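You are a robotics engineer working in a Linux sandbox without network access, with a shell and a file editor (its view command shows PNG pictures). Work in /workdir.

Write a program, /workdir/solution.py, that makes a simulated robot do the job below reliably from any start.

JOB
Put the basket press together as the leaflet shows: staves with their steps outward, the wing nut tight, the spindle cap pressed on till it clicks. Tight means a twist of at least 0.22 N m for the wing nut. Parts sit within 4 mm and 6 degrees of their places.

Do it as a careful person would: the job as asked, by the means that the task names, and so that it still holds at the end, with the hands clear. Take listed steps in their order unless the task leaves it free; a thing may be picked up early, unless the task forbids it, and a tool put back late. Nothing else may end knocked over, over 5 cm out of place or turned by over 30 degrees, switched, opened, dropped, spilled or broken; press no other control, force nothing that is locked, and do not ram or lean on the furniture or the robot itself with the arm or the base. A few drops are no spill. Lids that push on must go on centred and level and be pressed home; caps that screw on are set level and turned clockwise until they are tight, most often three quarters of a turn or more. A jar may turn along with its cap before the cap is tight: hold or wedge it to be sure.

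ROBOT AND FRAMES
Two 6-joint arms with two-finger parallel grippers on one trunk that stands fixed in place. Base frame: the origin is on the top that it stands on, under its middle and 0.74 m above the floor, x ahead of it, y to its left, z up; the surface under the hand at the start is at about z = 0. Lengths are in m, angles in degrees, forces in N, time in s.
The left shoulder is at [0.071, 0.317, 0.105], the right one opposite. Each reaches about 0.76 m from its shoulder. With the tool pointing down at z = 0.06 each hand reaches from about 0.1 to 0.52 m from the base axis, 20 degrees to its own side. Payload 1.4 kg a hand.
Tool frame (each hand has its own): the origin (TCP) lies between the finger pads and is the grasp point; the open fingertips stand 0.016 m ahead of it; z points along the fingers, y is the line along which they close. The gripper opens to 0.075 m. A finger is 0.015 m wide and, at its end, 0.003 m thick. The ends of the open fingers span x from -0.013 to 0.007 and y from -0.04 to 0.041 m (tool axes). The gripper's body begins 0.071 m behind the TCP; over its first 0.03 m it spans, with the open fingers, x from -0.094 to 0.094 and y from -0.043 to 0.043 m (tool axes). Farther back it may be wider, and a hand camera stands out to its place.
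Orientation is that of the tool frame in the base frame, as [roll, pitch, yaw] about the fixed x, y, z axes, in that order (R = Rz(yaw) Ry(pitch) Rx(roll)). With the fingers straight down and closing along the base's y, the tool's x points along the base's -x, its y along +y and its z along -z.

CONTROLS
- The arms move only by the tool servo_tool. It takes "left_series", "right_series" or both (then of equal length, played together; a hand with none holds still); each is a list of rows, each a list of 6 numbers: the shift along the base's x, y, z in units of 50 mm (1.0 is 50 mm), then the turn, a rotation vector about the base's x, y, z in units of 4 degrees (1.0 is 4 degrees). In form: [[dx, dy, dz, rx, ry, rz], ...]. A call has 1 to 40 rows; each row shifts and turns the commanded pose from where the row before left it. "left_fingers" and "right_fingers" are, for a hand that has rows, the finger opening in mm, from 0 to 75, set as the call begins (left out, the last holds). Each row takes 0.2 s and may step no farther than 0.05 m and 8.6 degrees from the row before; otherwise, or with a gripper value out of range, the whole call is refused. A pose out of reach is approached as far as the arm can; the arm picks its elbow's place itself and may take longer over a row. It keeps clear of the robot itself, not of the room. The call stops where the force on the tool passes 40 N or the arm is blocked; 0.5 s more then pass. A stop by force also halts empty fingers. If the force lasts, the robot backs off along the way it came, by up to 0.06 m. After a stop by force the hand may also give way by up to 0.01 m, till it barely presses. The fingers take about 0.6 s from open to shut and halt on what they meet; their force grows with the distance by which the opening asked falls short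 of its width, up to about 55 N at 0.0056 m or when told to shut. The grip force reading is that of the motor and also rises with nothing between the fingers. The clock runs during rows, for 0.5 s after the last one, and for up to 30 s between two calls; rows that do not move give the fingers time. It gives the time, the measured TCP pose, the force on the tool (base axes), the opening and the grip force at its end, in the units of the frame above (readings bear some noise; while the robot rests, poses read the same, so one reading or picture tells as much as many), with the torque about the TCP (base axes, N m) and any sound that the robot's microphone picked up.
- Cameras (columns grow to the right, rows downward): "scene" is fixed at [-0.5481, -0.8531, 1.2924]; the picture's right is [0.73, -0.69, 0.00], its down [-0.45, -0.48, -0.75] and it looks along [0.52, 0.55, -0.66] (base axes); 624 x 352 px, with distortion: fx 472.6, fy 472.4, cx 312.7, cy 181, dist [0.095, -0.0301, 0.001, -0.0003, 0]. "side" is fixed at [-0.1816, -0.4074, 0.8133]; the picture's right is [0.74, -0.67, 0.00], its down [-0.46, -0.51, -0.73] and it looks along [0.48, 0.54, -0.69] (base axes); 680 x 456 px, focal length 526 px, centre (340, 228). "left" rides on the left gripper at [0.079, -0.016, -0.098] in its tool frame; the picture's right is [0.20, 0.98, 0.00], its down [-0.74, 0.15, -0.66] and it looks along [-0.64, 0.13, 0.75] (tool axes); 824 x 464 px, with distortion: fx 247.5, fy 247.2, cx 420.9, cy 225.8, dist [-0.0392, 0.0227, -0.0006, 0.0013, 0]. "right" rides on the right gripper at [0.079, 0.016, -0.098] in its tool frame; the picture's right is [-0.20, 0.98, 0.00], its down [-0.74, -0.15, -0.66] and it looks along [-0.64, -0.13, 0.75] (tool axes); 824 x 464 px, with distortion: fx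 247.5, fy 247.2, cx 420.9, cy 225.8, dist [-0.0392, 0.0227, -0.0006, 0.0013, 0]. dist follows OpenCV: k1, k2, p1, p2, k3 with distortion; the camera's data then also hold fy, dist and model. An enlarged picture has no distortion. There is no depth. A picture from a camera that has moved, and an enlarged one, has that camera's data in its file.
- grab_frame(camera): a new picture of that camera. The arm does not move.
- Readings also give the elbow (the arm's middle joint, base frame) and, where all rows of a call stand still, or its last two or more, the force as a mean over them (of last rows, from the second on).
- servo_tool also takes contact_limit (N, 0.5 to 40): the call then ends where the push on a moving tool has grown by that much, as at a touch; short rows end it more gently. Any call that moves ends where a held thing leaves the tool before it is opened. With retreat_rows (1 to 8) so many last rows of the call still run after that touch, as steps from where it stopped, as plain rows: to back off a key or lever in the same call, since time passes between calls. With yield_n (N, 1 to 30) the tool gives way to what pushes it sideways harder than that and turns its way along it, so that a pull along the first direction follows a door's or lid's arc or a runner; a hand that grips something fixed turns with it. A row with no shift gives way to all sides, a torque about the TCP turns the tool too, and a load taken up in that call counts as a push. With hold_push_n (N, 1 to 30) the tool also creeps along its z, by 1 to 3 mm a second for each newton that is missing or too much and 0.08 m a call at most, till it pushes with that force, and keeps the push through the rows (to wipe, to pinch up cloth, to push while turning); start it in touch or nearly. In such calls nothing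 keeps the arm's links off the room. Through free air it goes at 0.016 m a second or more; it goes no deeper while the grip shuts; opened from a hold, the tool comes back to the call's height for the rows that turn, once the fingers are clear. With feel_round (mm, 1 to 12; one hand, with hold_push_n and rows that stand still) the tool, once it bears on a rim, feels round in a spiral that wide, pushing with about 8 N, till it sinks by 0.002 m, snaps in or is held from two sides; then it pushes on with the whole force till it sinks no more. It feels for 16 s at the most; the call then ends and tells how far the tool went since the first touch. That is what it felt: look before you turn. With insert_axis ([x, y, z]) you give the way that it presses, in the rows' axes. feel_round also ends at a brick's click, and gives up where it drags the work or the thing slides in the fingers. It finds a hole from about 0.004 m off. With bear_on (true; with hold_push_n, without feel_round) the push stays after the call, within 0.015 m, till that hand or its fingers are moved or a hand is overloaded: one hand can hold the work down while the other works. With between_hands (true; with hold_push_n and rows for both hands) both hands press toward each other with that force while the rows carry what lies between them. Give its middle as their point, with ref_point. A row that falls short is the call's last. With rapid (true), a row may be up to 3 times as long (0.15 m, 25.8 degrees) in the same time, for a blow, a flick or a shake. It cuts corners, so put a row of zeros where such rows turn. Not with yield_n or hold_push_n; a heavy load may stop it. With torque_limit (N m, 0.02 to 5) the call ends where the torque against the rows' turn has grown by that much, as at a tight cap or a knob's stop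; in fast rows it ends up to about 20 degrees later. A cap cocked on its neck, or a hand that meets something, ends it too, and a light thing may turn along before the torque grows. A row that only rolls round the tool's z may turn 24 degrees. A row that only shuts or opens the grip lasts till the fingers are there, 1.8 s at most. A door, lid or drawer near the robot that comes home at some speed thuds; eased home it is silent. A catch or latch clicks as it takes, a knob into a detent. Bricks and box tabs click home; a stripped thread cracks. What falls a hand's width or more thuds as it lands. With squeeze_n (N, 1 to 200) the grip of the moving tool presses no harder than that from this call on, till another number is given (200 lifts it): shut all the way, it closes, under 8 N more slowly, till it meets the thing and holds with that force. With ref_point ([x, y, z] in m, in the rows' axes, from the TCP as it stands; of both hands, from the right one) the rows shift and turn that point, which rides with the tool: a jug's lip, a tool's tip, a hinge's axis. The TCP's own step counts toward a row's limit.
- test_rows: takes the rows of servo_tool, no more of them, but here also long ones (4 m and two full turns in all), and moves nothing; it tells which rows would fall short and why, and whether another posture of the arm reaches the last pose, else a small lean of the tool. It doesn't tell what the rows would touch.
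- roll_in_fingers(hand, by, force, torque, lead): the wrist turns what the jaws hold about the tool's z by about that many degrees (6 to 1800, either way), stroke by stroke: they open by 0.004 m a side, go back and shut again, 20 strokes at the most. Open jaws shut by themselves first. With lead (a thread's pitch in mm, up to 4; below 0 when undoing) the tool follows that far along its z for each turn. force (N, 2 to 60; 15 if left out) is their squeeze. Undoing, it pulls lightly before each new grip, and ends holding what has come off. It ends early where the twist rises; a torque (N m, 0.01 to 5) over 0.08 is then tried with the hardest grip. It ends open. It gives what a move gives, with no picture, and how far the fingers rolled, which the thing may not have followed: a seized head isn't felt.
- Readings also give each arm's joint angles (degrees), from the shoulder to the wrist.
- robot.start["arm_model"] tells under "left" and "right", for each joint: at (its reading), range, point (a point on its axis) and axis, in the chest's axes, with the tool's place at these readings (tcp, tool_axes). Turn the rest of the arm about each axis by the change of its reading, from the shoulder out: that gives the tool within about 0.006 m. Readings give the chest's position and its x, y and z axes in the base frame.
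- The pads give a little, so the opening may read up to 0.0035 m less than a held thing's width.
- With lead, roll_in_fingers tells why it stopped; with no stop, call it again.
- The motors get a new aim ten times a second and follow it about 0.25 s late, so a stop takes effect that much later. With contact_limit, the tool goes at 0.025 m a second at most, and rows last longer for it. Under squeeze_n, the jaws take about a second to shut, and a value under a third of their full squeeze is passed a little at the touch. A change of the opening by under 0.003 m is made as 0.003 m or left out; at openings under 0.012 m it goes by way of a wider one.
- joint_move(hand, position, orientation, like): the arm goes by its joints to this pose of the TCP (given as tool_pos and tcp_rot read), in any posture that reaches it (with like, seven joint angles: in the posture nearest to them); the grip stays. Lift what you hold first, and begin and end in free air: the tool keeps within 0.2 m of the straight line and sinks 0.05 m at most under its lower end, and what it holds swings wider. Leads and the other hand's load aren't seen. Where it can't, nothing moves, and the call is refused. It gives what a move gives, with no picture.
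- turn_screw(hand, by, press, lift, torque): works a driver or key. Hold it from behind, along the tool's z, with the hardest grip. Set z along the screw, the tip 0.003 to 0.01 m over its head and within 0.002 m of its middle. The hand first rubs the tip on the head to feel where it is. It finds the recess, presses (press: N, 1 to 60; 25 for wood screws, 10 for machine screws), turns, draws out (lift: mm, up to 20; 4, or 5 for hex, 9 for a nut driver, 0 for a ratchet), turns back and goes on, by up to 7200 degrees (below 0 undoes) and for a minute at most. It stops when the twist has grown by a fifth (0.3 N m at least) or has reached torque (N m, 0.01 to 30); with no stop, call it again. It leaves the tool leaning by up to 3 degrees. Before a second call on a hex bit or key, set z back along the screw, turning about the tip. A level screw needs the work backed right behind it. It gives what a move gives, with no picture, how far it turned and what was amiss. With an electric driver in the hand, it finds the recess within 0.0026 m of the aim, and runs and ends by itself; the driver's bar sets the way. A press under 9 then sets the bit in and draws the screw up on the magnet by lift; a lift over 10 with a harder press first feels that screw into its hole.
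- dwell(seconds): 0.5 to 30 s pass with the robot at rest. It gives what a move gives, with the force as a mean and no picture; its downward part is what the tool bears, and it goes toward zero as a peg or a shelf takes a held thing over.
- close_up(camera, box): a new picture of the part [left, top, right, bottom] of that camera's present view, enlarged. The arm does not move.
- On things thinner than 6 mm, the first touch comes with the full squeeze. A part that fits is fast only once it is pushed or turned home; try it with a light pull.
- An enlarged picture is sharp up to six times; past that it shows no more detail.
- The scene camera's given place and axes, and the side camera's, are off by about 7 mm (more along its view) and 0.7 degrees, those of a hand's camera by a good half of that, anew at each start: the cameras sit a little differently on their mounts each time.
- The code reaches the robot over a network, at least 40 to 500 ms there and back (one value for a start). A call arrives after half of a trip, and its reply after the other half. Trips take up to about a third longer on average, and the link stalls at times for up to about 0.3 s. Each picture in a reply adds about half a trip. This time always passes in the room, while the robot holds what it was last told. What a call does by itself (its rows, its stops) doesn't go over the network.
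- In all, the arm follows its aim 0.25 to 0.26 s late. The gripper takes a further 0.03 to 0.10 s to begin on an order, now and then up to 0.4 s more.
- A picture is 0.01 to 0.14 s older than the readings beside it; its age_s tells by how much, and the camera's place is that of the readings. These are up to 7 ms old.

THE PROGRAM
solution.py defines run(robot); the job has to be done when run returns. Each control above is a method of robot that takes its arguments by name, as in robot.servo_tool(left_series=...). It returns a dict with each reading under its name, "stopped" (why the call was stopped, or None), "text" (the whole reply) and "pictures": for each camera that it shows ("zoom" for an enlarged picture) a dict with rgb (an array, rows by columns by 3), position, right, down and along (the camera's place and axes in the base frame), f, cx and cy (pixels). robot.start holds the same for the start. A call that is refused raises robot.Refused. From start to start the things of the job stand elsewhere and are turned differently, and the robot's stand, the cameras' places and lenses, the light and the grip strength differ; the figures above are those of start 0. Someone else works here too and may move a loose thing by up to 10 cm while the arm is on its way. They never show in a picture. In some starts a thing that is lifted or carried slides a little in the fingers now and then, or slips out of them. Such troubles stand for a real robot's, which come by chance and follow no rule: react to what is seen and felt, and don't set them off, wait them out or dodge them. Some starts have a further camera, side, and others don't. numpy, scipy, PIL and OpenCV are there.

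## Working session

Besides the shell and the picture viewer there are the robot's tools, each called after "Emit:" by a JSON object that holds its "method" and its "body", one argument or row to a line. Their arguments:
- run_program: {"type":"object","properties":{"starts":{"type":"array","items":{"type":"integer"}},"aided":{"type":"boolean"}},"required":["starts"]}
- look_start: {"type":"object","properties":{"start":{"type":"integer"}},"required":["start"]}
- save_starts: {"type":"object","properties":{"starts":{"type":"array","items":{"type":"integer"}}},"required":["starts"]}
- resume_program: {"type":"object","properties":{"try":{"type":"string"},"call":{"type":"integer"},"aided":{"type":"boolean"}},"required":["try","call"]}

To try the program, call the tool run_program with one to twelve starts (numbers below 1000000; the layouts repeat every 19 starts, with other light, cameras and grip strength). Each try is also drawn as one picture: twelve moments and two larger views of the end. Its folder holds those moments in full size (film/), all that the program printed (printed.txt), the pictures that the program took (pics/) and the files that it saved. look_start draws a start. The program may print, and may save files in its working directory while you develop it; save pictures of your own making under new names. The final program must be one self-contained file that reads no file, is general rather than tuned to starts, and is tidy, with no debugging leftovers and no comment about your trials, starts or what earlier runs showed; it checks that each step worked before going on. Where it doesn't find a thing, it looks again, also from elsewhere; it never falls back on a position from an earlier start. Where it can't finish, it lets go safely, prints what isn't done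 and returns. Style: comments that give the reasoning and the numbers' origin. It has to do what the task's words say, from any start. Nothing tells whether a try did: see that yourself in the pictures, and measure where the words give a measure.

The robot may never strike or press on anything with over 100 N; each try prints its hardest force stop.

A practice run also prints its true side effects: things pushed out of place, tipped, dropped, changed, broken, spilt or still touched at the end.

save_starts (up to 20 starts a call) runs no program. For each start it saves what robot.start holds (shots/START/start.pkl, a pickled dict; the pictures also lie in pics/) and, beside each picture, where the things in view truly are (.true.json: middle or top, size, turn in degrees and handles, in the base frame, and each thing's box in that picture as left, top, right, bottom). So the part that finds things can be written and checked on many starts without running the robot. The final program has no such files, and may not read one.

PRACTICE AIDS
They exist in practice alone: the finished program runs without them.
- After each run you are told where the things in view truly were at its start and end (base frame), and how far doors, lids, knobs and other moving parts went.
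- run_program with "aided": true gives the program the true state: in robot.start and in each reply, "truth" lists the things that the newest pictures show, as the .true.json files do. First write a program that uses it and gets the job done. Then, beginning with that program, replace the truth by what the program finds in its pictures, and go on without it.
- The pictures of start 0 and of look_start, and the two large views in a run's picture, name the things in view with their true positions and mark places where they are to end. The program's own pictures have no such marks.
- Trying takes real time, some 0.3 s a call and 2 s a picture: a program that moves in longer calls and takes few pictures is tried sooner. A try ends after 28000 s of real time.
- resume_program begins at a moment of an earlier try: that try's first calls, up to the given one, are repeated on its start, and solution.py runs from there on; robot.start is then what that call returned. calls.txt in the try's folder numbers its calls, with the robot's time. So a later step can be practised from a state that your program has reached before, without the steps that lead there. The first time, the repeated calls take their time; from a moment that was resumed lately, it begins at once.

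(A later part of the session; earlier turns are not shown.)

```bash
cd /workdir; ls; ls dev runs; cat dev/geo.py
```

```text
dev
lay.py
pics
runs
shots
solution.py
start0
dev:
e1.py
e2.py
e3.py
e4.py
f1.py
f2.py
f3.py
f4.py
f5.py
f6.py
geo.py
kin0.py
lib0.py
m1.py
m2.py
mont.py
shapes.py
tools.py
ws.py

runs:
002_start0
003_start0
004_start0
005_start17
006_start9
import math

import cv2
import numpy as np
from scipy.spatial import ConvexHull
from scipy.spatial.transform import Rotation

MM = 0.001
DEG = math.pi / 180
UP = np.array([0.0, 0.0, 1.0])


# ---------------------------------------------------------------------------
# Rigid motions. A pose is a 4 x 4 matrix; lengths are in metres.
# ---------------------------------------------------------------------------

def turn(vector):
    return cv2.Rodrigues(np.asarray(vector, float))[0]


def turn_vector(R):
    return Rotation.from_matrix(R[:3, :3]).as_rotvec()


def pose(R=None, p=(0, 0, 0)):
    T = np.eye(4)
    if R is not None:
        T[:3, :3] = R
    T[:3, 3] = p
    return T


def shift(x=0.0, y=0.0, z=0.0):
    return pose(None, (x, y, z))


def rot_x(degrees):
    return pose(turn([degrees * DEG, 0, 0]))


def rot_y(degrees):
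    return pose(turn([0, degrees * DEG, 0]))


def rot_z(degrees):
    return pose(turn([0, 0, degrees * DEG]))


def inverse(T):
    return pose(T[:3, :3].T, -T[:3, :3].T @ T[:3, 3])


def apply(T, points):
    return np.asarray(points, float) @ T[:3, :3].T + T[:3, 3]


def unit(v):
    v = np.asarray(v, float)
    return v / (np.linalg.norm(v, axis=-1, keepdims=True) + 1e-12)


def yaw_of(T):
    return math.atan2(T[1, 0] - T[0, 1], T[0, 0] + T[1, 1]) / DEG


def tilt_of(T):
    return math.acos(np.clip(T[2, 2], -1, 1)) / DEG


def wrap(degrees, period=360.0):
    return (degrees + period / 2) % period - period / 2


def blend(A, B, t):
    """The pose a share t of the straight way from A to B."""
    R = turn(t * turn_vector(B[:3, :3] @ A[:3, :3].T)) @ A[:3, :3]
    return pose(R, A[:3, 3] + t * (B[:3, 3] - A[:3, 3]))


def gap(A, B):
    """Shift and turn, in the outer axes, that take pose A to pose B."""
    return np.r_[B[:3, 3] - A[:3, 3], turn_vector(B[:3, :3] @ A[:3, :3].T)]


def moved(T, step):
    """Pose T after a shift and a turn about its own origin, in the outer axes."""
    return pose(turn(step[3:]) @ T[:3, :3], T[:3, 3] + step[:3])


# ---------------------------------------------------------------------------
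# Shapes: the edges a camera can see, and the solids that hide edges.
# ---------------------------------------------------------------------------

def sample_count(length):
    return max(2, int(round(length / (1.5 * MM))))


class Shape:
    """A rigid thing in its own frame. Its builders take millimetres."""

    def __init__(self):
        self.points = np.zeros((0, 3))
        self.tangents = np.zeros((0, 3))
        self.cones = []     # (r0, z0, r1, z1) about z: outlines depend on the eye
        self.hulls = []     # convex solids, as rows [normal, offset]
        self.tubes = []     # (inner r, outer r, z0, z1) about z
        self.corners = np.zeros((0, 3))

    def _edges(self, points, tangents):
        self.points = np.vstack([self.points, points])
        self.tangents = np.vstack([self.tangents, unit(tangents)])
        self.corners = np.vstack([self.corners, points])

    def lines(self, corners, closed=False):
        corners = np.asarray(corners, float) * MM
        for a, b in zip(corners, np.roll(corners, -1, 0) if closed else corners[1:]):
            n = sample_count(np.linalg.norm(b - a))
            t = (np.arange(n)[:, None] + 0.5) / n
            self._edges(a + t * (b - a), np.tile(b - a, (n, 1)))

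    def arc(self, r, z, centre=(0, 0), span=math.pi):
        n = sample_count(2 * span * r * MM)
        a = span * ((np.arange(n) + 0.5) * 2 / n - 1)
        self._edges(np.c_[centre[0] + r * np.cos(a), centre[1] + r * np.sin(a), 0 * a + z] * MM,
                    np.c_[-np.sin(a), np.cos(a), 0 * a])

    def lathe(self, profile):
        """Rims and outlines of a turned surface, given as (r, z) pairs."""
        for r, z in profile:
            self.arc(r, z)
        for a, b in zip(profile, profile[1:]):
            if abs(b[1] - a[1]) > 2:
                self.cones.append(np.r_[a, b] * MM)

    def tube(self, inner, outer, z0, z1):
        self.tubes.append(np.array([inner, outer, z0, z1]) * MM)

    def solid(self, corners):
        corners = np.asarray(corners, float) * MM
        self.hulls.append(np.unique(ConvexHull(corners).equations.round(7), axis=0))
        self.corners = np.vstack([self.corners, corners])

    def prism(self, near, far, edges=True):
        """A convex solid between two matching outlines."""
        self.solid(np.vstack([near, far]))
        if edges:
            self.lines(near, True)
            self.lines(far, True)
            for a, b in zip(near, far):
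                self.lines([a, b])

    def box(self, x, y, z, edges=True):
        ring = [(x[0], y[0]), (x[1], y[0]), (x[1], y[1]), (x[0], y[1])]
        self.prism([(*c, z[0]) for c in ring], [(*c, z[1]) for c in ring], edges)

    def add(self, other, T):
        """Take in the straight edges and convex solids of another shape."""
        self._edges(apply(T, other.points), other.tangents @ T[:3, :3].T)
        self.hulls += [h @ inverse(T) for h in other.hulls]
        self.corners = np.vstack([self.corners, apply(T, other.corners)])

    def edges_from(self, eye):
        """Points and tangents of all edges and outlines, for an eye at this place."""
        points, tangents = [self.points], [self.tangents]
        reach, bearing = math.hypot(eye[0], eye[1]), math.atan2(eye[1], eye[0])
        for r0, z0, r1, z1 in self.cones:
            cosine = (r0 + (r1 - r0) / (z1 - z0) * (eye[2] - z0)) / max(reach, 1e-6)
            n = sample_count(abs(z1 - z0))
            t = (np.arange(n)[:, None] + 0.5) / n
            for side in (-1, 1) if abs(cosine) < 1 else ():
                a = bearing + side * math.acos(cosine)
                low = np.array([r0 * math.cos(a), r0 * math.sin(a), z0])
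                high = np.array([r1 * math.cos(a), r1 * math.sin(a), z1])
                points.append(low + t * (high - low))
                tangents.append(np.tile(unit(high - low), (n, 1)))
        return np.vstack(points), np.vstack(tangents)

    def hides(self, eye, points, skin=0.08 * MM):
        """Which points lie behind a solid of this shape, shrunk by skin."""
        hidden = np.zeros(len(points), bool)
        rays = eye - points
        with np.errstate(divide="ignore", invalid="ignore"):
            for hull in self.hulls:
                out = points @ hull[:, :3].T + hull[:, 3] + skin
                rate = rays @ hull[:, :3].T
                t = -out / rate
                enter = np.where(rate < 0, t, 0).max(1)
                leave = np.where(rate >= 0, t, 1).min(1)
                hidden |= np.maximum(enter, 0) < np.minimum(leave, 1)
            a = (rays[:, :2] ** 2).sum(1) + 1e-12
            b = (rays[:, :2] * points[:, :2]).sum(1) / a
            c = (points[:, :2] ** 2).sum(1)
            for inner, outer, z0, z1 in self.tubes:
                ta = (z0 + skin - points[:, 2]) / rays[:, 2]
                tb = (z1 - skin - points[:, 2]) / rays[:, 2]
                half = np.sqrt(b * b - (c - (outer - skin) ** 2) / a)
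                enter = np.maximum(np.maximum(np.minimum(ta, tb), -b - half), 0)
                leave = np.minimum(np.minimum(np.maximum(ta, tb), -b + half), 1)
                half = np.sqrt(b * b - (c - (inner + skin) ** 2) / a)
                in_bore = (inner > 0) & (enter >= -b - half) & (leave <= -b + half)
                hidden |= (enter < leave) & ~in_bore
        return hidden


# ---------------------------------------------------------------------------
# Fitting shapes to the edges in pictures.
# ---------------------------------------------------------------------------

class Link:
    """A pose that a fit may change, with how well it is known beforehand.

    The spread is (x, y, z in mm, then turns about x, y, z in degrees) in the
    link's own axes. A link without a spread stays as it is.
    """

    def __init__(self, T, spread=None):
        self.T = T.copy()
        self.prior = T.copy()
        self.weight = None
        if spread is not None:
            self.weight = np.diag((np.array(spread) * ([MM] * 3 + [DEG] * 3)) ** -2.0)

    def offset(self):
        D = inverse(self.prior) @ self.T
        return np.r_[D[:3, 3], turn_vector(D)]


def chain_pose(chain):
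    T = np.eye(4)
    for link in chain:
        T = T @ link.T
    return T


class Item:
    """A shape placed by a chain of links. One that is not fitted only hides others."""

    def __init__(self, shape, *chain, fitted=True, margin=0.0):
        self.shape, self.chain, self.fitted, self.margin = shape, chain, fitted, margin


class View:
    """A picture, the chain of links that places its camera, and what it shows."""

    def __init__(self, picture, chain, items=()):
        self.picture, self.chain, self.items = picture, chain, list(items)
        self.size = np.array(picture["rgb"].shape[1::-1])
        self.f = picture["f"]
        # On a log scale a dark edge in the shade counts as much as a lit one.
        self.image = np.log(cv2.GaussianBlur(picture["rgb"].astype(np.float32), (0, 0), 0.8) + 25)

    def pixels(self, local):
        """Pixels of points given in the camera's axes."""
        p = self.picture
        depth = np.maximum(local[:, 2], 1e-3)
        x, y = np.clip(local[:, 0] / depth, -3, 3), np.clip(local[:, 1] / depth, -3, 3)
        if "dist" in p:
            k1, k2, p1, p2, k3 = p["dist"]
            r2 = x * x + y * y
            g = np.maximum(1 + r2 * (k1 + r2 * (k2 + r2 * k3)), 0.7)
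            x, y = (x * g + 2 * p1 * x * y + p2 * (r2 + 2 * x * x),
                    y * g + 2 * p2 * x * y + p1 * (r2 + 2 * y * y))
        # Arrays count from the first pixel's middle, the camera data from its corner.
        return np.c_[p["cx"] + p["f"] * x, p["cy"] + p.get("fy", p["f"]) * y] - 0.5

    def project(self, points):
        return self.pixels(apply(inverse(chain_pose(self.chain)), np.atleast_2d(points)))

    def traces(self):
        """For each fitted item, the stretches of its edges that this picture shows."""
        camera = chain_pose(self.chain)
        placed = [(item, chain_pose(item.chain)) for item in self.items]
        found = []
        for item, T in placed:
            if not item.fitted:
                continue
            points, tangents = item.shape.edges_from(apply(inverse(T), camera[:3, 3]))
            to_camera = inverse(camera) @ T
            local = apply(to_camera, points)
            at = self.pixels(local)
            along = self.pixels(local + 1.5 * MM * tangents @ to_camera[:3, :3].T) - at
            length = np.linalg.norm(along, axis=1)
            # Edges seen end on have no direction in the picture.
            keep = (local[:, 2] > 0.02) & (length > 0.35 * MM * self.f / local[:, 2])
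            keep &= ((at > 3) & (at < self.size - 4)).all(1)
            index = np.flatnonzero(keep)
            for other, U in placed:
                if len(index):
                    skin = 0.08 * MM if other is item else 0.08 * MM - other.margin
                    inside = inverse(U)
                    index = index[~other.shape.hides(apply(inside, camera[:3, 3]),
                                                     apply(inside @ T, points[index]), skin)]
            if len(index):
                found.append(Trace(self, item, points[index], at[index], along[index]))
        return found


class Trace:
    """Sample points on one item's edges in one view, with the picture's edges near them."""

    def __init__(self, view, item, points, at, along):
        self.view, self.item, self.points, self.at = view, item, points, at
        self.length = np.linalg.norm(along, axis=1)
        self.along = unit(along)
        self.normal = self.along[:, ::-1] * [-1, 1]

    def search(self, radius):
        """Find the edges within radius pixels across each sample."""
        steps = np.arange(-radius - 2, radius + 3, dtype=np.float32)
        line = self.at[:, None] + steps[None, :, None] * self.normal[:, None]
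        profile = 0
        for t in (-2, -1, 0, 1, 2):
            grid = line + (t * np.clip(self.length / 4, 0.5, 1.5))[:, None, None] * self.along[:, None]
            profile = profile + cv2.remap(self.view.image, grid.astype(np.float32), None,
                                          cv2.INTER_LINEAR, borderMode=cv2.BORDER_REPLICATE)
        slope = np.sqrt((((profile[:, 2:] - profile[:, :-2]) / 10) ** 2).mean(2))
        before, here, after = slope[:, :-2], slope[:, 1:-1], slope[:, 2:]
        peak = (here > before) & (here >= after)
        # Grain gives slopes up to about 0.008 a pixel; from 0.04 on an edge is plain.
        over = np.maximum(here - 0.008, 0)
        strength = np.where(peak, over / (over + 0.03), 0)
        place = steps[2:-2] + 0.5 * (before - after) / np.minimum(before - 2 * here + after, -1e-9)
        best = np.argsort(-strength, axis=1)[:, :6]
        self.strength = np.take_along_axis(strength, best, 1)
        self.place = np.take_along_axis(np.where(peak, place, 0), best, 1)

    def match(self, sigma):
        """Each sample's distance to its likely edge (pixels) and the trust in it."""
        camera = chain_pose(self.view.chain)
        self.world = apply(chain_pose(self.item.chain), self.points)
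        self.local = apply(inverse(camera), self.world)
        now = ((self.view.pixels(self.local) - self.at) * self.normal).sum(1)
        away = self.place - now[:, None]
        share = self.strength * np.exp(-0.5 * (away / sigma) ** 2)
        total = share.sum(1)
        self.support = share.max(1)
        return (share * away).sum(1) / (total + 1e-9), total / (total + 0.15)

    def gradient(self):
        """Pixels across each edge for a metre's move of its point, in the outer axes."""
        x, y, z = self.local.T
        g = np.c_[self.normal, -(self.normal[:, 0] * x + self.normal[:, 1] * y) / z]
        return (g * (self.view.f / z)[:, None]) @ chain_pose(self.view.chain)[:3, :3].T

    def rows(self, slots):
        """The same for the steps of all free links."""
        g = self.gradient()
        J = np.zeros((len(g), 6 * len(slots)))
        for chain, sign in ((self.item.chain, 1), (self.view.chain, -1)):
            T = np.eye(4)
            for link in chain:
                T = T @ link.T
                if link in slots:
                    k = 6 * slots[link]
                    J[:, k:k + 3] += sign * g @ T[:3, :3]
                    J[:, k + 3:k + 6] += sign * np.cross(self.world - T[:3, 3], g) @ T[:3, :3]
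        return J

    def scale(self):
        """Pixels to the millimetre."""
        depth = np.median(apply(inverse(chain_pose(self.view.chain)) @ chain_pose(self.item.chain),
                                self.points)[:, 2])
        return self.view.f * MM / depth


class Fit:
    """Moves the free links until the shapes' edges lie on the pictures' edges.

    The search narrows through the given widths (mm on the thing itself).
    """

    def __init__(self, views, widths=(2.0, 1.0, 0.5, 0.25)):
        self.slots = {}
        for view in views:
            for link in [*view.chain, *(k for item in view.items for k in item.chain)]:
                if link.weight is not None:
                    self.slots.setdefault(link, len(self.slots))
        for width in widths:
            self.traces = [trace for view in views for trace in view.traces()]
            for trace in self.traces:
                trace.px_per_mm = trace.scale()
                trace.sigma = float(np.clip(width * trace.px_per_mm, 0.6, 20))
                trace.search(int(3 * trace.sigma + 2))
            for _ in range(4 if self.slots else 0):
                self.step()
        for trace in self.traces:
            trace.match(max(0.8, 0.3 * trace.px_per_mm))

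    def step(self):
        n = 6 * len(self.slots)
        H, b = np.zeros((n, n)), np.zeros(n)
        for link, k in self.slots.items():
            H[6 * k:6 * k + 6, 6 * k:6 * k + 6] = link.weight
            b[6 * k:6 * k + 6] = -link.weight @ link.offset()
        for trace in self.traces:
            away, trust = trace.match(trace.sigma)
            # Neighbouring samples share their errors: some 20 pixels make one measurement.
            w = trust * np.minimum(trace.length, 5) / 20 / trace.sigma ** 2
            J = trace.rows(self.slots)
            H += J.T @ (J * w[:, None])
            b += J.T @ (w * away)
        self.covariance = np.linalg.inv(H)
        change = self.covariance @ b
        for link, k in self.slots.items():
            link.T = link.T @ pose(turn(change[6 * k + 3:6 * k + 6]), change[6 * k:6 * k + 3])

    def seen(self, *items):
        """Millimetres of edge in view, of these items or of all."""
        return 1.5 * sum(len(t.points) for t in self.traces if not items or t.item in items)

    def score(self, *items):
        """How well edges in view lie on picture edges: 0 not at all, near 1 everywhere."""
        support = [t.support for t in self.traces if not items or t.item in items]
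        return float(np.concatenate(support).mean()) if support else 0.0

    def spread(self, link):
        k = 6 * self.slots[link]
        return np.sqrt(np.diag(self.covariance)[k:k + 6]) / ([MM] * 3 + [DEG] * 3)
```

```bash
cd /workdir; cat dev/shapes.py dev/tools.py dev/lib0.py dev/e4.py
```

```text
from geo import *
def press_shape(rim=90,rim_in=85.8,rim_top=50,rim_low=35.2,floor=36.3,sock_r=47.5,in_t=3.95,in_w=11.05,out_t=7.25,out_w=14.35,sock_top=52,thr=6,thr_top=166,tip=4.5,tip_top=190,tip_ch=1.0,foot0=92,foot1=111,foot_w=10.9,foot_h=4.7):
    s=Shape()
    s.lathe([(rim,rim_low),(rim,rim_top),(rim_in,rim_top)]);s.arc(rim_in,floor)
    s.tube(rim_in,rim,floor-1,rim_top);s.tube(0,rim,rim_low,floor)
    k=Shape()
    k.lines([(in_t,in_w,sock_top),(-in_t,in_w,sock_top),(-in_t,-in_w,sock_top),(in_t,-in_w,sock_top)],True)
    ring=[(out_t,out_w),(-out_t,out_w),(-out_t,-out_w),(out_t,-out_w)]
    k.prism([(*c,floor) for c in ring],[(*c,sock_top) for c in ring])
    for i in range(8): s.add(k,rot_z(45*i)@shift(sock_r*MM))
    s.cones.append(np.array([thr,floor,thr,thr_top])*MM);s.tube(0,thr,floor,thr_top)
    s.cones.append(np.array([tip,thr_top,tip,tip_top-tip_ch])*MM);s.arc(tip-tip_ch,tip_top);s.tube(0,tip,thr_top,tip_top-tip_ch)
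    f=Shape()
    for z in(0,foot_h): f.lines([(foot0,foot_w,z),(foot1,foot_w,z),(foot1,-foot_w,z),(foot0,-foot_w,z)])
    f.box((foot0-10,foot1),(-foot_w,foot_w),(0,foot_h),False)
    for i in range(3): s.add(f,rot_z(120*i))
    return s
def hoop_shape(inner=53,outer=55.8,h=13.7,lug=76.4,lug_w=4.9):
    s=Shape()
    s.lathe([(outer,0),(outer,h),(inner,h)]);s.arc(inner,0);s.tube(inner,outer,0,h)
    k=Shape();x=outer-0.3
    for z in(0,h):k.lines([(x,lug_w,z),(lug,lug_w,z),(lug,-lug_w,z),(x,-lug_w,z)])
    for y in(lug_w,-lug_w):k.lines([(lug,y,0),(lug,y,h)])
    k.box((outer-1,lug),(-lug_w,lug_w),(0,h),False)
    for a in(0,180):s.add(k,rot_z(a))
    return s
def plate_shape(r=38,t=3,hub=12,h=22,bore=6.7):
    s=Shape();s.lathe([(r,0),(r,t)]);s.lathe([(hub,t),(hub,h),(bore,h)]);s.tube(bore,r,0,t);s.tube(bore,hub,0,h);return s
def collar_shape(r=17,h=9.8,bore=6.7):
    s=Shape();s.lathe([(r,0),(r,h),(bore,h)]);s.tube(bore,r,0,h);return s
def cap_shape(r=9,h=21,sh=15.7,top=6):
    s=Shape();s.lathe([(r,0),(r,sh),(top,h)]);s.tube(0,r,0,sh);s.tube(0,top,0,h);return s
def nut_shape(r=12.5,h=15.6,bore=6.5,w=3.4,z0=1,x1=28,z1=8.3,x2=28.6,z2=24.2,x3=16.6,z3=24,x4=11.1):
    s=Shape();s.lathe([(r,0),(r,h),(bore,h)]);s.tube(bore,r,0,h)
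    k=Shape();o=[(11.4,z0),(x1,z1),(x2,z2),(x3,z3),(x4,h)]
    k.prism([(x,-w,z) for x,z in o],[(x,w,z) for x,z in o])
    for a in(0,180):s.add(k,rot_z(a))
    return s
def stave_shape(w=15.5,inner=43.5,r1=52.1,r2=56.5,r3=60,rt=49,top=95,ch=6,z1=68,c1=1.7,d1=1.4,z2=32,z3=16.3,tw=10,tt=3,mid=47.5):
    s=Shape()
    prof=[(rt,top),(r1,top-ch),(r1,z1),(r2-d1,z1),(r2,z1-c1),(r2,z2),(r3,z2),(r3,z3)]
    for r,z in prof: s.arc(r,z,(-mid,0),math.asin(w/r))
    for y in(-w,w):
        s.lines([(inner-mid,y,z3),(inner-mid,y,top)]+[(math.sqrt(r*r-w*w)-mid,y,z) for r,z in prof],True)
    for z in(z3,top): s.lines([(inner-mid,-w,z),(inner-mid,w,z)])
    def ring(r,z): return [(math.sqrt(r*r-y*y)-mid,y,z) for y in np.linspace(-w,w,7)]+[(inner-mid,-w,z),(inner-mid,w,z)]
    s.solid(ring(rt,top)+ring(r1,top-ch)+ring(r1,z3));s.solid(ring(r2-d1,z1)+ring(r2,z1-c1)+ring(r2,z3));s.solid(ring(r3,z2)+ring(r3,z3))
    return s
def rack_shape(l=115,w=52,h=20):
    s=Shape();s.box((-l,l),(-w,w),(0,h));return s
def finger_shape(side,x0=7,tipz=11,tipt=3,zk=-24,tk=12,zb=-58,tb=21):
    s=Shape()
    s.solid([(x,side*y,z) for x,y,z in[(x0,0,tipz),(x0,tipt,tipz),(-6,0,tipz),(-6,tipt,tipz),(x0,0,-70),(x0,tb+2,-70),(x0,tb,zb),(-78,0,-70),(-78,tb+2,-70),(-66,0,-48),(-66,tb-2,-48)]])
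    s.box((-93,x0),sorted((0,side*23)),(-70,-55),False)
    return s
def body_shape():
    s=Shape();s.box((-94,12),(-50,50),(-88,-68),False);s.box((-75,-12),(-30,30),(-160,-88),False);return s

PARTS={'drain plate':(plate_shape,{}),'press plate':(plate_shape,dict(r=40,t=9,hub=12.8,h=88)),'narrow hoop':(hoop_shape,{}),'wide hoop':(hoop_shape,dict(inner=57.5,outer=60.3,lug=80.5)),'spindle cap':(cap_shape,{}),'wing nut':(nut_shape,{}),'thrust collar':(collar_shape,{})}
import sys,pickle,json
sys.path.insert(0,'/workdir/dev')
from geo import *
import geo,shapes
from shapes import *
np.set_printoptions(precision=2,suppress=True,linewidth=170)
def campose(p): return pose(Rotation.from_matrix(np.array([p['right'],p['down'],p['along']]).T).as_matrix(),p['position'])
def toolpose(r,h): return pose(Rotation.from_euler('xyz',r[h+'_tcp_rot'],degrees=True).as_matrix(),r[h+'_tool_pos'])
def shots(path):
    log=pickle.load(open(path,'rb'));out=[];last={}
    for n,k,r in log:
        if 'left_tool_pos' in r:last=r
        if n in('grab_frame','close_up'):
            p=list(r['pictures'].values())[0];out.append(dict(cam=k['camera'],zoom=n=='close_up',pic=p,state=last))
    return out,log
def draw(view,fit=None,sc=1):
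    im=cv2.resize(view.picture['rgb'][:,:,::-1],None,fx=sc,fy=sc,interpolation=cv2.INTER_CUBIC).copy()
    for t in view.traces():
        t.search(4);t.match(max(.8,.3*t.scale()))
        for u,s in zip(t.at,t.support):
            cv2.circle(im,tuple(int(x) for x in((u+.5)*sc-.5)*16),10,(0,255,0) if s>.2 else(255,0,255),-1,cv2.LINE_AA,4)
    return im
def mont(ims,cols,path='/workdir/pics/m.png',sc=1):
    ims=[cv2.resize(i,None,fx=sc,fy=sc,interpolation=cv2.INTER_AREA) for i in ims]
    H=max(i.shape[0] for i in ims);W=max(i.shape[1] for i in ims);rows=(len(ims)+cols-1)//cols
    M=np.zeros((H*rows,W*cols,3),np.uint8)
    for k,i in enumerate(ims):M[k//cols*H:k//cols*H+i.shape[0],k%cols*W:k%cols*W+i.shape[1]]=i
    cv2.imwrite(path,M)
def show(d): return np.r_[d[:3]/MM,d[3:]/DEG]
def slide_scores(view,items,radius,blur):
    """score of every whole-pixel shift of the items' edges"""
    img=cv2.GaussianBlur(view.image,(0,0),0.7)
    gx=cv2.Sobel(img,cv2.CV_32F,1,0)/8;gy=cv2.Sobel(img,cv2.CV_32F,0,1)/8
    maps=[]
    for k in range(8):
        c,s=math.cos(k*math.pi/8),math.sin(k*math.pi/8)
        e=np.maximum(np.sqrt(((gx*c+gy*s)**2).mean(2))-2*np.sqrt(((gy*c-gx*s)**2).mean(2))-.005,0)
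        maps.append(np.pad(cv2.GaussianBlur(e/(e+.03),(0,0),blur),radius))
    S=np.zeros((2*radius+1,)*2,np.float32);n=0
    for t in view.traces():
        if t.item not in items: continue
        b=np.round(np.arctan2(t.normal[:,1],t.normal[:,0])/(math.pi/8)).astype(int)%8
        for (u,v),k in zip(np.round(t.at).astype(int),b): S+=maps[k][v:v+2*radius+1,u:u+2*radius+1];n+=1
    return S/max(n,1)
def slide(view,items,link,radius,blur=2,top=4):
    """candidate poses of link (hand) that turn the camera so that the items slide onto the edges"""
    S=slide_scores(view,items,radius,blur);out=[]
    pk=(S==cv2.dilate(S,np.ones((7,7))));vs,us=np.nonzero(pk);o=np.argsort(-S[vs,us])[:top]
    C=chain_pose(view.chain);X=np.vstack([apply(chain_pose(t.item.chain),t.points) for t in view.traces() if t.item in items]).mean(0)
    l=apply(inverse(C),X);l=l/l[2]
    for i in o:
        m=l+np.array([us[i]-radius,vs[i]-radius,0])/view.f
        C2=C@pose(turn(np.cross(unit(m),unit(l))))
        out.append(C2@inverse(C)@link.T)
    return out
def robust(views,items,link,radius,widths=(4,2,1,.5,.25),top=4):
    links=list({l for v in views for l in [*v.chain,*(k for it in v.items for k in it.chain)]});T0=[l.T.copy() for l in links];best=None
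    for T in slide(views[0],items,link,radius,top=top):
        for l,t in zip(links,T0): l.T=t.copy()
        link.T=T;f=Fit(views,widths)
        if best is None or f.score(*items)>best[0]: best=(f.score(*items),f,[l.T.copy() for l in links])
    for l,t in zip(links,best[2]): l.T=t
    return best[1]
import inspect
def defaults(fn): return {k:v.default for k,v in inspect.signature(fn).parameters.items() if v.default is not inspect._empty}
def dimfit(views,groups,widths=(1,.7,.5,.35,.25,.2,.2),sd=1.5):
    """groups: list of (items, builder, params dict, free names)"""
    orig=geo.sample_count;p0=[dict(g[2]) for g in groups]
    for w in widths:
        for items,fn,P,free in groups:
            s=fn(**P)
            for it in items: it.shape=s
        f=Fit(views,(w,));n=6*len(f.slots);names=[(gi,k) for gi,g in enumerate(groups) for k in g[3]];N=n+len(names)
        H=np.zeros((N,N));b=np.zeros(N)
        for link,k in f.slots.items(): H[6*k:6*k+6,6*k:6*k+6]=link.weight;b[6*k:6*k+6]=-link.weight@link.offset()
        pert={}
        for j,(gi,k) in enumerate(names):
            H[n+j,n+j]=sd**-2;b[n+j]=-(groups[gi][2][k]-p0[gi][k])/sd**2
            P=dict(groups[gi][2]);P[k]+=1e-4;pert[gi,k]=groups[gi][1](**P)
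        from scipy.spatial import cKDTree
        for t in f.traces:
            away,trust=t.match(t.sigma);ww=trust*np.minimum(t.length,5)/20/t.sigma**2
            J=np.zeros((len(away),N));J[:,:n]=t.rows(f.slots);T=chain_pose(t.item.chain);eye=apply(inverse(T),chain_pose(t.view.chain)[:3,3])
            base=t.item.shape.edges_from(eye)[0];idx=cKDTree(base).query(t.points)[1];g=t.gradient()@T[:3,:3]
            for j,(gi,k) in enumerate(names):
                if t.item in groups[gi][0]:
                    q=pert[gi,k].edges_from(eye)[0]
                    if len(q)==len(base): J[:,n+j]=(g*(q-base)[idx]).sum(1)/1e-4
            H+=J.T@(J*ww[:,None]);b+=J.T@(ww*away)
        C=np.linalg.inv(H);d=C@b
        for link,k in f.slots.items(): link.T=link.T@pose(turn(d[6*k+3:6*k+6]),d[6*k:6*k+3])
        for j,(gi,k) in enumerate(names): groups[gi][2][k]+=d[n+j]
    for items,fn,P,free in groups:
        s=fn(**P)
        for it in items: it.shape=s
    for gi,g in enumerate(groups): print(g[1].__name__,', '.join(f'{k}={g[2][k]:.2f}({math.sqrt(C[n+j,n+j]):.2f})' for j,(gj,k) in enumerate(names) if gj==gi))
    return Fit(views,(.2,))
FING={s:finger_shape(s) for s in(1,-1)};BODY=body_shape()
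def gripper_items(hand,width,margin=.005):
    return [Item(FING[s],hand,Link(shift(0,s*width/2,0)),fitted=False,margin=margin) for s in(1,-1)]+[Item(BODY,hand,fitted=False,margin=margin)]
def handview(s,hand=None,spread=(8,8,8,4,4,4)):
    h=s['cam'];T=toolpose(s['state'],h);hand=hand or Link(T,spread);mount=Link(inverse(T)@campose(s['pic']))
    return View(s['pic'],(hand,mount),gripper_items(hand,s['state'][h+'_gripper_width'])),hand
import pickle, time
import numpy as np, cv2
from scipy.spatial.transform import Rotation as Ro
np.set_printoptions(precision=4,suppress=True,linewidth=170)
J=[0,1,3,4,5,6]
def rv(v): return cv2.Rodrigues(np.asarray(v,float))[0]
def logR(R): return Ro.from_matrix(R).as_rotvec()
def mk(R,p):
    T=np.eye(4);T[:3,:3]=R;T[:3,3]=p;return T
def inv(T): return mk(T[:3,:3].T,-T[:3,:3].T@T[:3,3])
def Rz(d): return rv([0,0,np.radians(d)])
def Ry(d): return rv([0,np.radians(d),0])
def Rx(d): return rv([np.radians(d),0,0])
DOWN=np.diag([-1.,1,-1])
def orient(az,pitch,roll=0):
    """fingers lean by pitch from straight down toward azimuth az"""
    return Rz(az)@Ry(-pitch)@DOWN@Rz(roll)
class Kin:
    def __init__(s,st,h):
        m=st['arm_model'][h];c=np.array([0,0,0.105])
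        s.P=np.array(m['point'])[J]+c;s.A=np.array(m['axis'])[J];s.A/=np.linalg.norm(s.A,axis=1)[:,None]
        s.q0=np.radians(m['at'])[J];s.lim=np.radians(m['range'])[J]
        s.T0=mk(Ro.from_matrix(np.array(m['tool_axes']).T).as_matrix(),np.array(m['tcp'])+c)
    def fk(s,q,full=False):
        T=np.eye(4);P=[];A=[];L=[]
        for i in range(6):
            P.append(T[:3,:3]@s.P[i]+T[:3,3]);A.append(T[:3,:3]@s.A[i])
            R=rv(s.A[i]*(q[i]-s.q0[i]));T=T@mk(R,s.P[i]-R@s.P[i]);L.append(T)
        T=T@s.T0
        return (T,np.array(P),np.array(A)) if full else T
    def ik(s,T,q,margin=0,it=60):
        q=np.array(q,float);lo=s.lim[:,0]+np.radians(margin);hi=s.lim[:,1]-np.radians(margin)
        for k in range(it):
            F,P,A=s.fk(q,True)
            e=np.r_[T[:3,3]-F[:3,3],0.2*logR(T[:3,:3]@F[:3,:3].T)]
            if np.linalg.norm(e)<1e-5:break
            Jm=np.vstack([np.cross(A,F[:3,3]-P).T,0.2*A.T])
            d=Jm.T@np.linalg.solve(Jm@Jm.T+1e-5*np.eye(6),e)
            d*=min(1,0.4/np.abs(d).max())
            q=np.clip(q+d,lo,hi)
        return q,np.linalg.norm(e)
def pose(r,h): return mk(Ro.from_euler('xyz',r[h+'_tcp_rot'],degrees=True).as_matrix(),r[h+'_tool_pos'])
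def joints(r,h): return np.radians(r[h+'_joint angles'])[J]
def rows_between(Ts):
    out=[]
    for a,b in zip(Ts[:-1],Ts[1:]):
        out.append(np.r_[(b[:3,3]-a[:3,3])/0.05,np.degrees(logR(b[:3,:3]@a[:3,:3].T))/4].tolist())
    return out
def lerp(A,B,t): return mk(rv(t*logR(B[:3,:3]@A[:3,:3].T))@A[:3,:3],A[:3,3]+t*(B[:3,3]-A[:3,3]))
def diff(A,B): return np.r_[(A[:3,3]-B[:3,3])*1000,np.degrees(logR(A[:3,:3]@B[:3,:3].T))].round(2)
class Bot:
    def __init__(s,robot):
        s.robot=robot;s.last=robot.start;s.log=[('start',{},robot.start)]
        s.kin={h:Kin(robot.start,h) for h in('left','right')}
        s.cmd={h:pose(robot.start,h) for h in('left','right')}
    def call(s,name,**k):
        r=getattr(s.robot,name)(**k);s.log.append((name,k,r))
        if 'left_tool_pos' in r or 'right_tool_pos' in r: s.last={**s.last,**r}
        return r
    def save(s): pickle.dump(s.log,open('log.pkl','wb'))
    def jmove(s,h,T,still=2,**k):
        K=s.kin[h];q0=K.ik(s.cmd[h],joints(s.last,h))[0];q1,e=K.ik(T,q0,margin=1.5)
        if e>1e-3: print('IK fail',e,np.degrees(q1));return None
        for n in range(2,39):
            Ts=[K.fk(q0+(q1-q0)*t) for t in np.linspace(0,1,n+1)]
            Ts[0]=s.cmd[h]
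            R=np.array(rows_between(Ts))
            if np.linalg.norm(R[:,:3],axis=1).max()<0.6 and np.linalg.norm(R[:,3:],axis=1).max()<1.7:break
        r=s.call('servo_tool',**{h+'_series':R.tolist()+[[0]*6]*still},**k)
        s.cmd[h]=T
        if r['stopped']: print(h,r['stopped'])
        return r
def campose(p): return mk(Ro.from_matrix(np.array([p['right'],p['down'],p['along']]).T).as_matrix(),p['position'])
def proj(p,X,T=None):
    T=campose(p) if T is None else T
    c=(np.atleast_2d(X)-T[:3,3])@T[:3,:3];x=c[:,0]/c[:,2];y=c[:,1]/c[:,2]
    if 'dist' in p:
        k1,k2,p1,p2,k3=p['dist'];r2=x*x+y*y;g=1+k1*r2+k2*r2*r2+k3*r2**3
        x,y=x*g+2*p1*x*y+p2*(r2+2*x*x),y*g+p1*(r2+2*y*y)+2*p2*x*y
    return np.c_[p['cx']+p['f']*x,p['cy']+p.get('fy',p['f'])*y]
def grab(b,cam):
    b.pic=b.call('grab_frame',camera=cam)['pictures'][cam];return b.pic
def zoomat(b,h,X,half):
    p=b.pic;H,W=p['rgb'].shape[:2]
    u,v=proj(p,X)[0];w=half*p['f']/((np.array(X)-p['position'])@p['along']);hh=w*H/W
    u=np.clip(u,w,W-w);v=np.clip(v,hh,H-hh)
    box=[int(max(0,u-w)),int(max(0,v-hh)),int(min(W,u+w)),int(min(H,v+hh))]
    return b.call('close_up',camera=h,box=box)['pictures']['zoom']
def view(b,h,X,az,pitch,dist,alpha,half,roll=0,**k):
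    R=orient(az,pitch,roll);c=np.array([0.079,-0.016 if h=='left' else 0.016,-0.098])
    d=np.array([-np.sin(np.radians(alpha)),-c[1]/dist,np.cos(np.radians(alpha))]);d/=np.linalg.norm(d)
    T=mk(R,np.array(X)-R@(c+d*dist))
    if b.jmove(h,T,**k) is None: return
    grab(b,h);zoomat(b,h,X,half)
def run(robot):
    b=Bot(robot)
    th={}
    for t in robot.start['truth'] if isinstance(robot.start['truth'],list) else robot.start['truth']['things']: th.setdefault(t['name'],[]).append(t)
    C={k:np.array(v[0]['centre']) for k,v in th.items()}
    h='right'
    b.jmove(h,mk(orient(0,20),[0.33,-0.3,0.18]))
    for az,p,d,a in((-30,5,.24,22),(30,10,.25,25),(70,15,.26,28)): view(b,h,C['press plate'],az,p,d+.02,a,.12)
    b.jmove(h,mk(orient(0,20),[0.33,-0.3,0.18]))
    for az,p,d,a in((-30,0,.2,12),(30,20,.22,25),(0,30,.24,25)): view(b,h,C['drain plate'],az,p,d,a,.1)
    for az,p,d,a in((40,10,.24,15),(70,20,.26,22),(20,25,.26,20)): view(b,h,C['narrow hoop'],az,p,d,a,.16)
    b.jmove(h,mk(orient(60,20),[0.25,-0.1,0.18]))
    for az,p,d,a in((40,0,.24,15),(70,20,.26,22),(100,25,.26,20)): view(b,h,C['wide hoop'],az,p,d,a,.16)
    b.jmove(h,mk(orient(0,20),[0.33,-0.3,0.18]))
    h='left'
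    b.jmove(h,mk(orient(50,20),[0.2,0.55,0.2]))
    for n in('spindle cap','wing nut','thrust collar'):
        c=C[n];a0=np.degrees(np.arctan2(c[1]-.3,c[0]-.06))
        for az,p,d,a in((a0-50,0,.19,15),(a0,10,.2,25),(a0+50,10,.2,28)): view(b,h,c,az,p,d,a,.07)
    b.jmove(h,mk(orient(0,20),[0.22,0.35,0.18]))
    S=np.array([t['centre'] for t in th['beech stave']]);c=S.mean(0)
    for az,p,d,a in((0,10,.25,22),(40,15,.25,22),(80,10,.25,25),(-45,15,.26,22)):
        view(b,h,c,az,p,d,a,.16)
        k=np.argmin(np.linalg.norm(S-b.pic['position'],axis=1));zoomat(b,h,S[k],.09)
    b.jmove(h,mk(orient(0,15),[0.25,0.25,0.18]))
    for w in(75,50,25,0):
        b.call('servo_tool',left_series=[[0]*6]*5,left_fingers=w,right_series=[[0]*6]*5,right_fingers=w)
        for h in('left','right'): grab(b,h);b.call('close_up',camera=h,box=[260,130,600,320])
    b.save()
```

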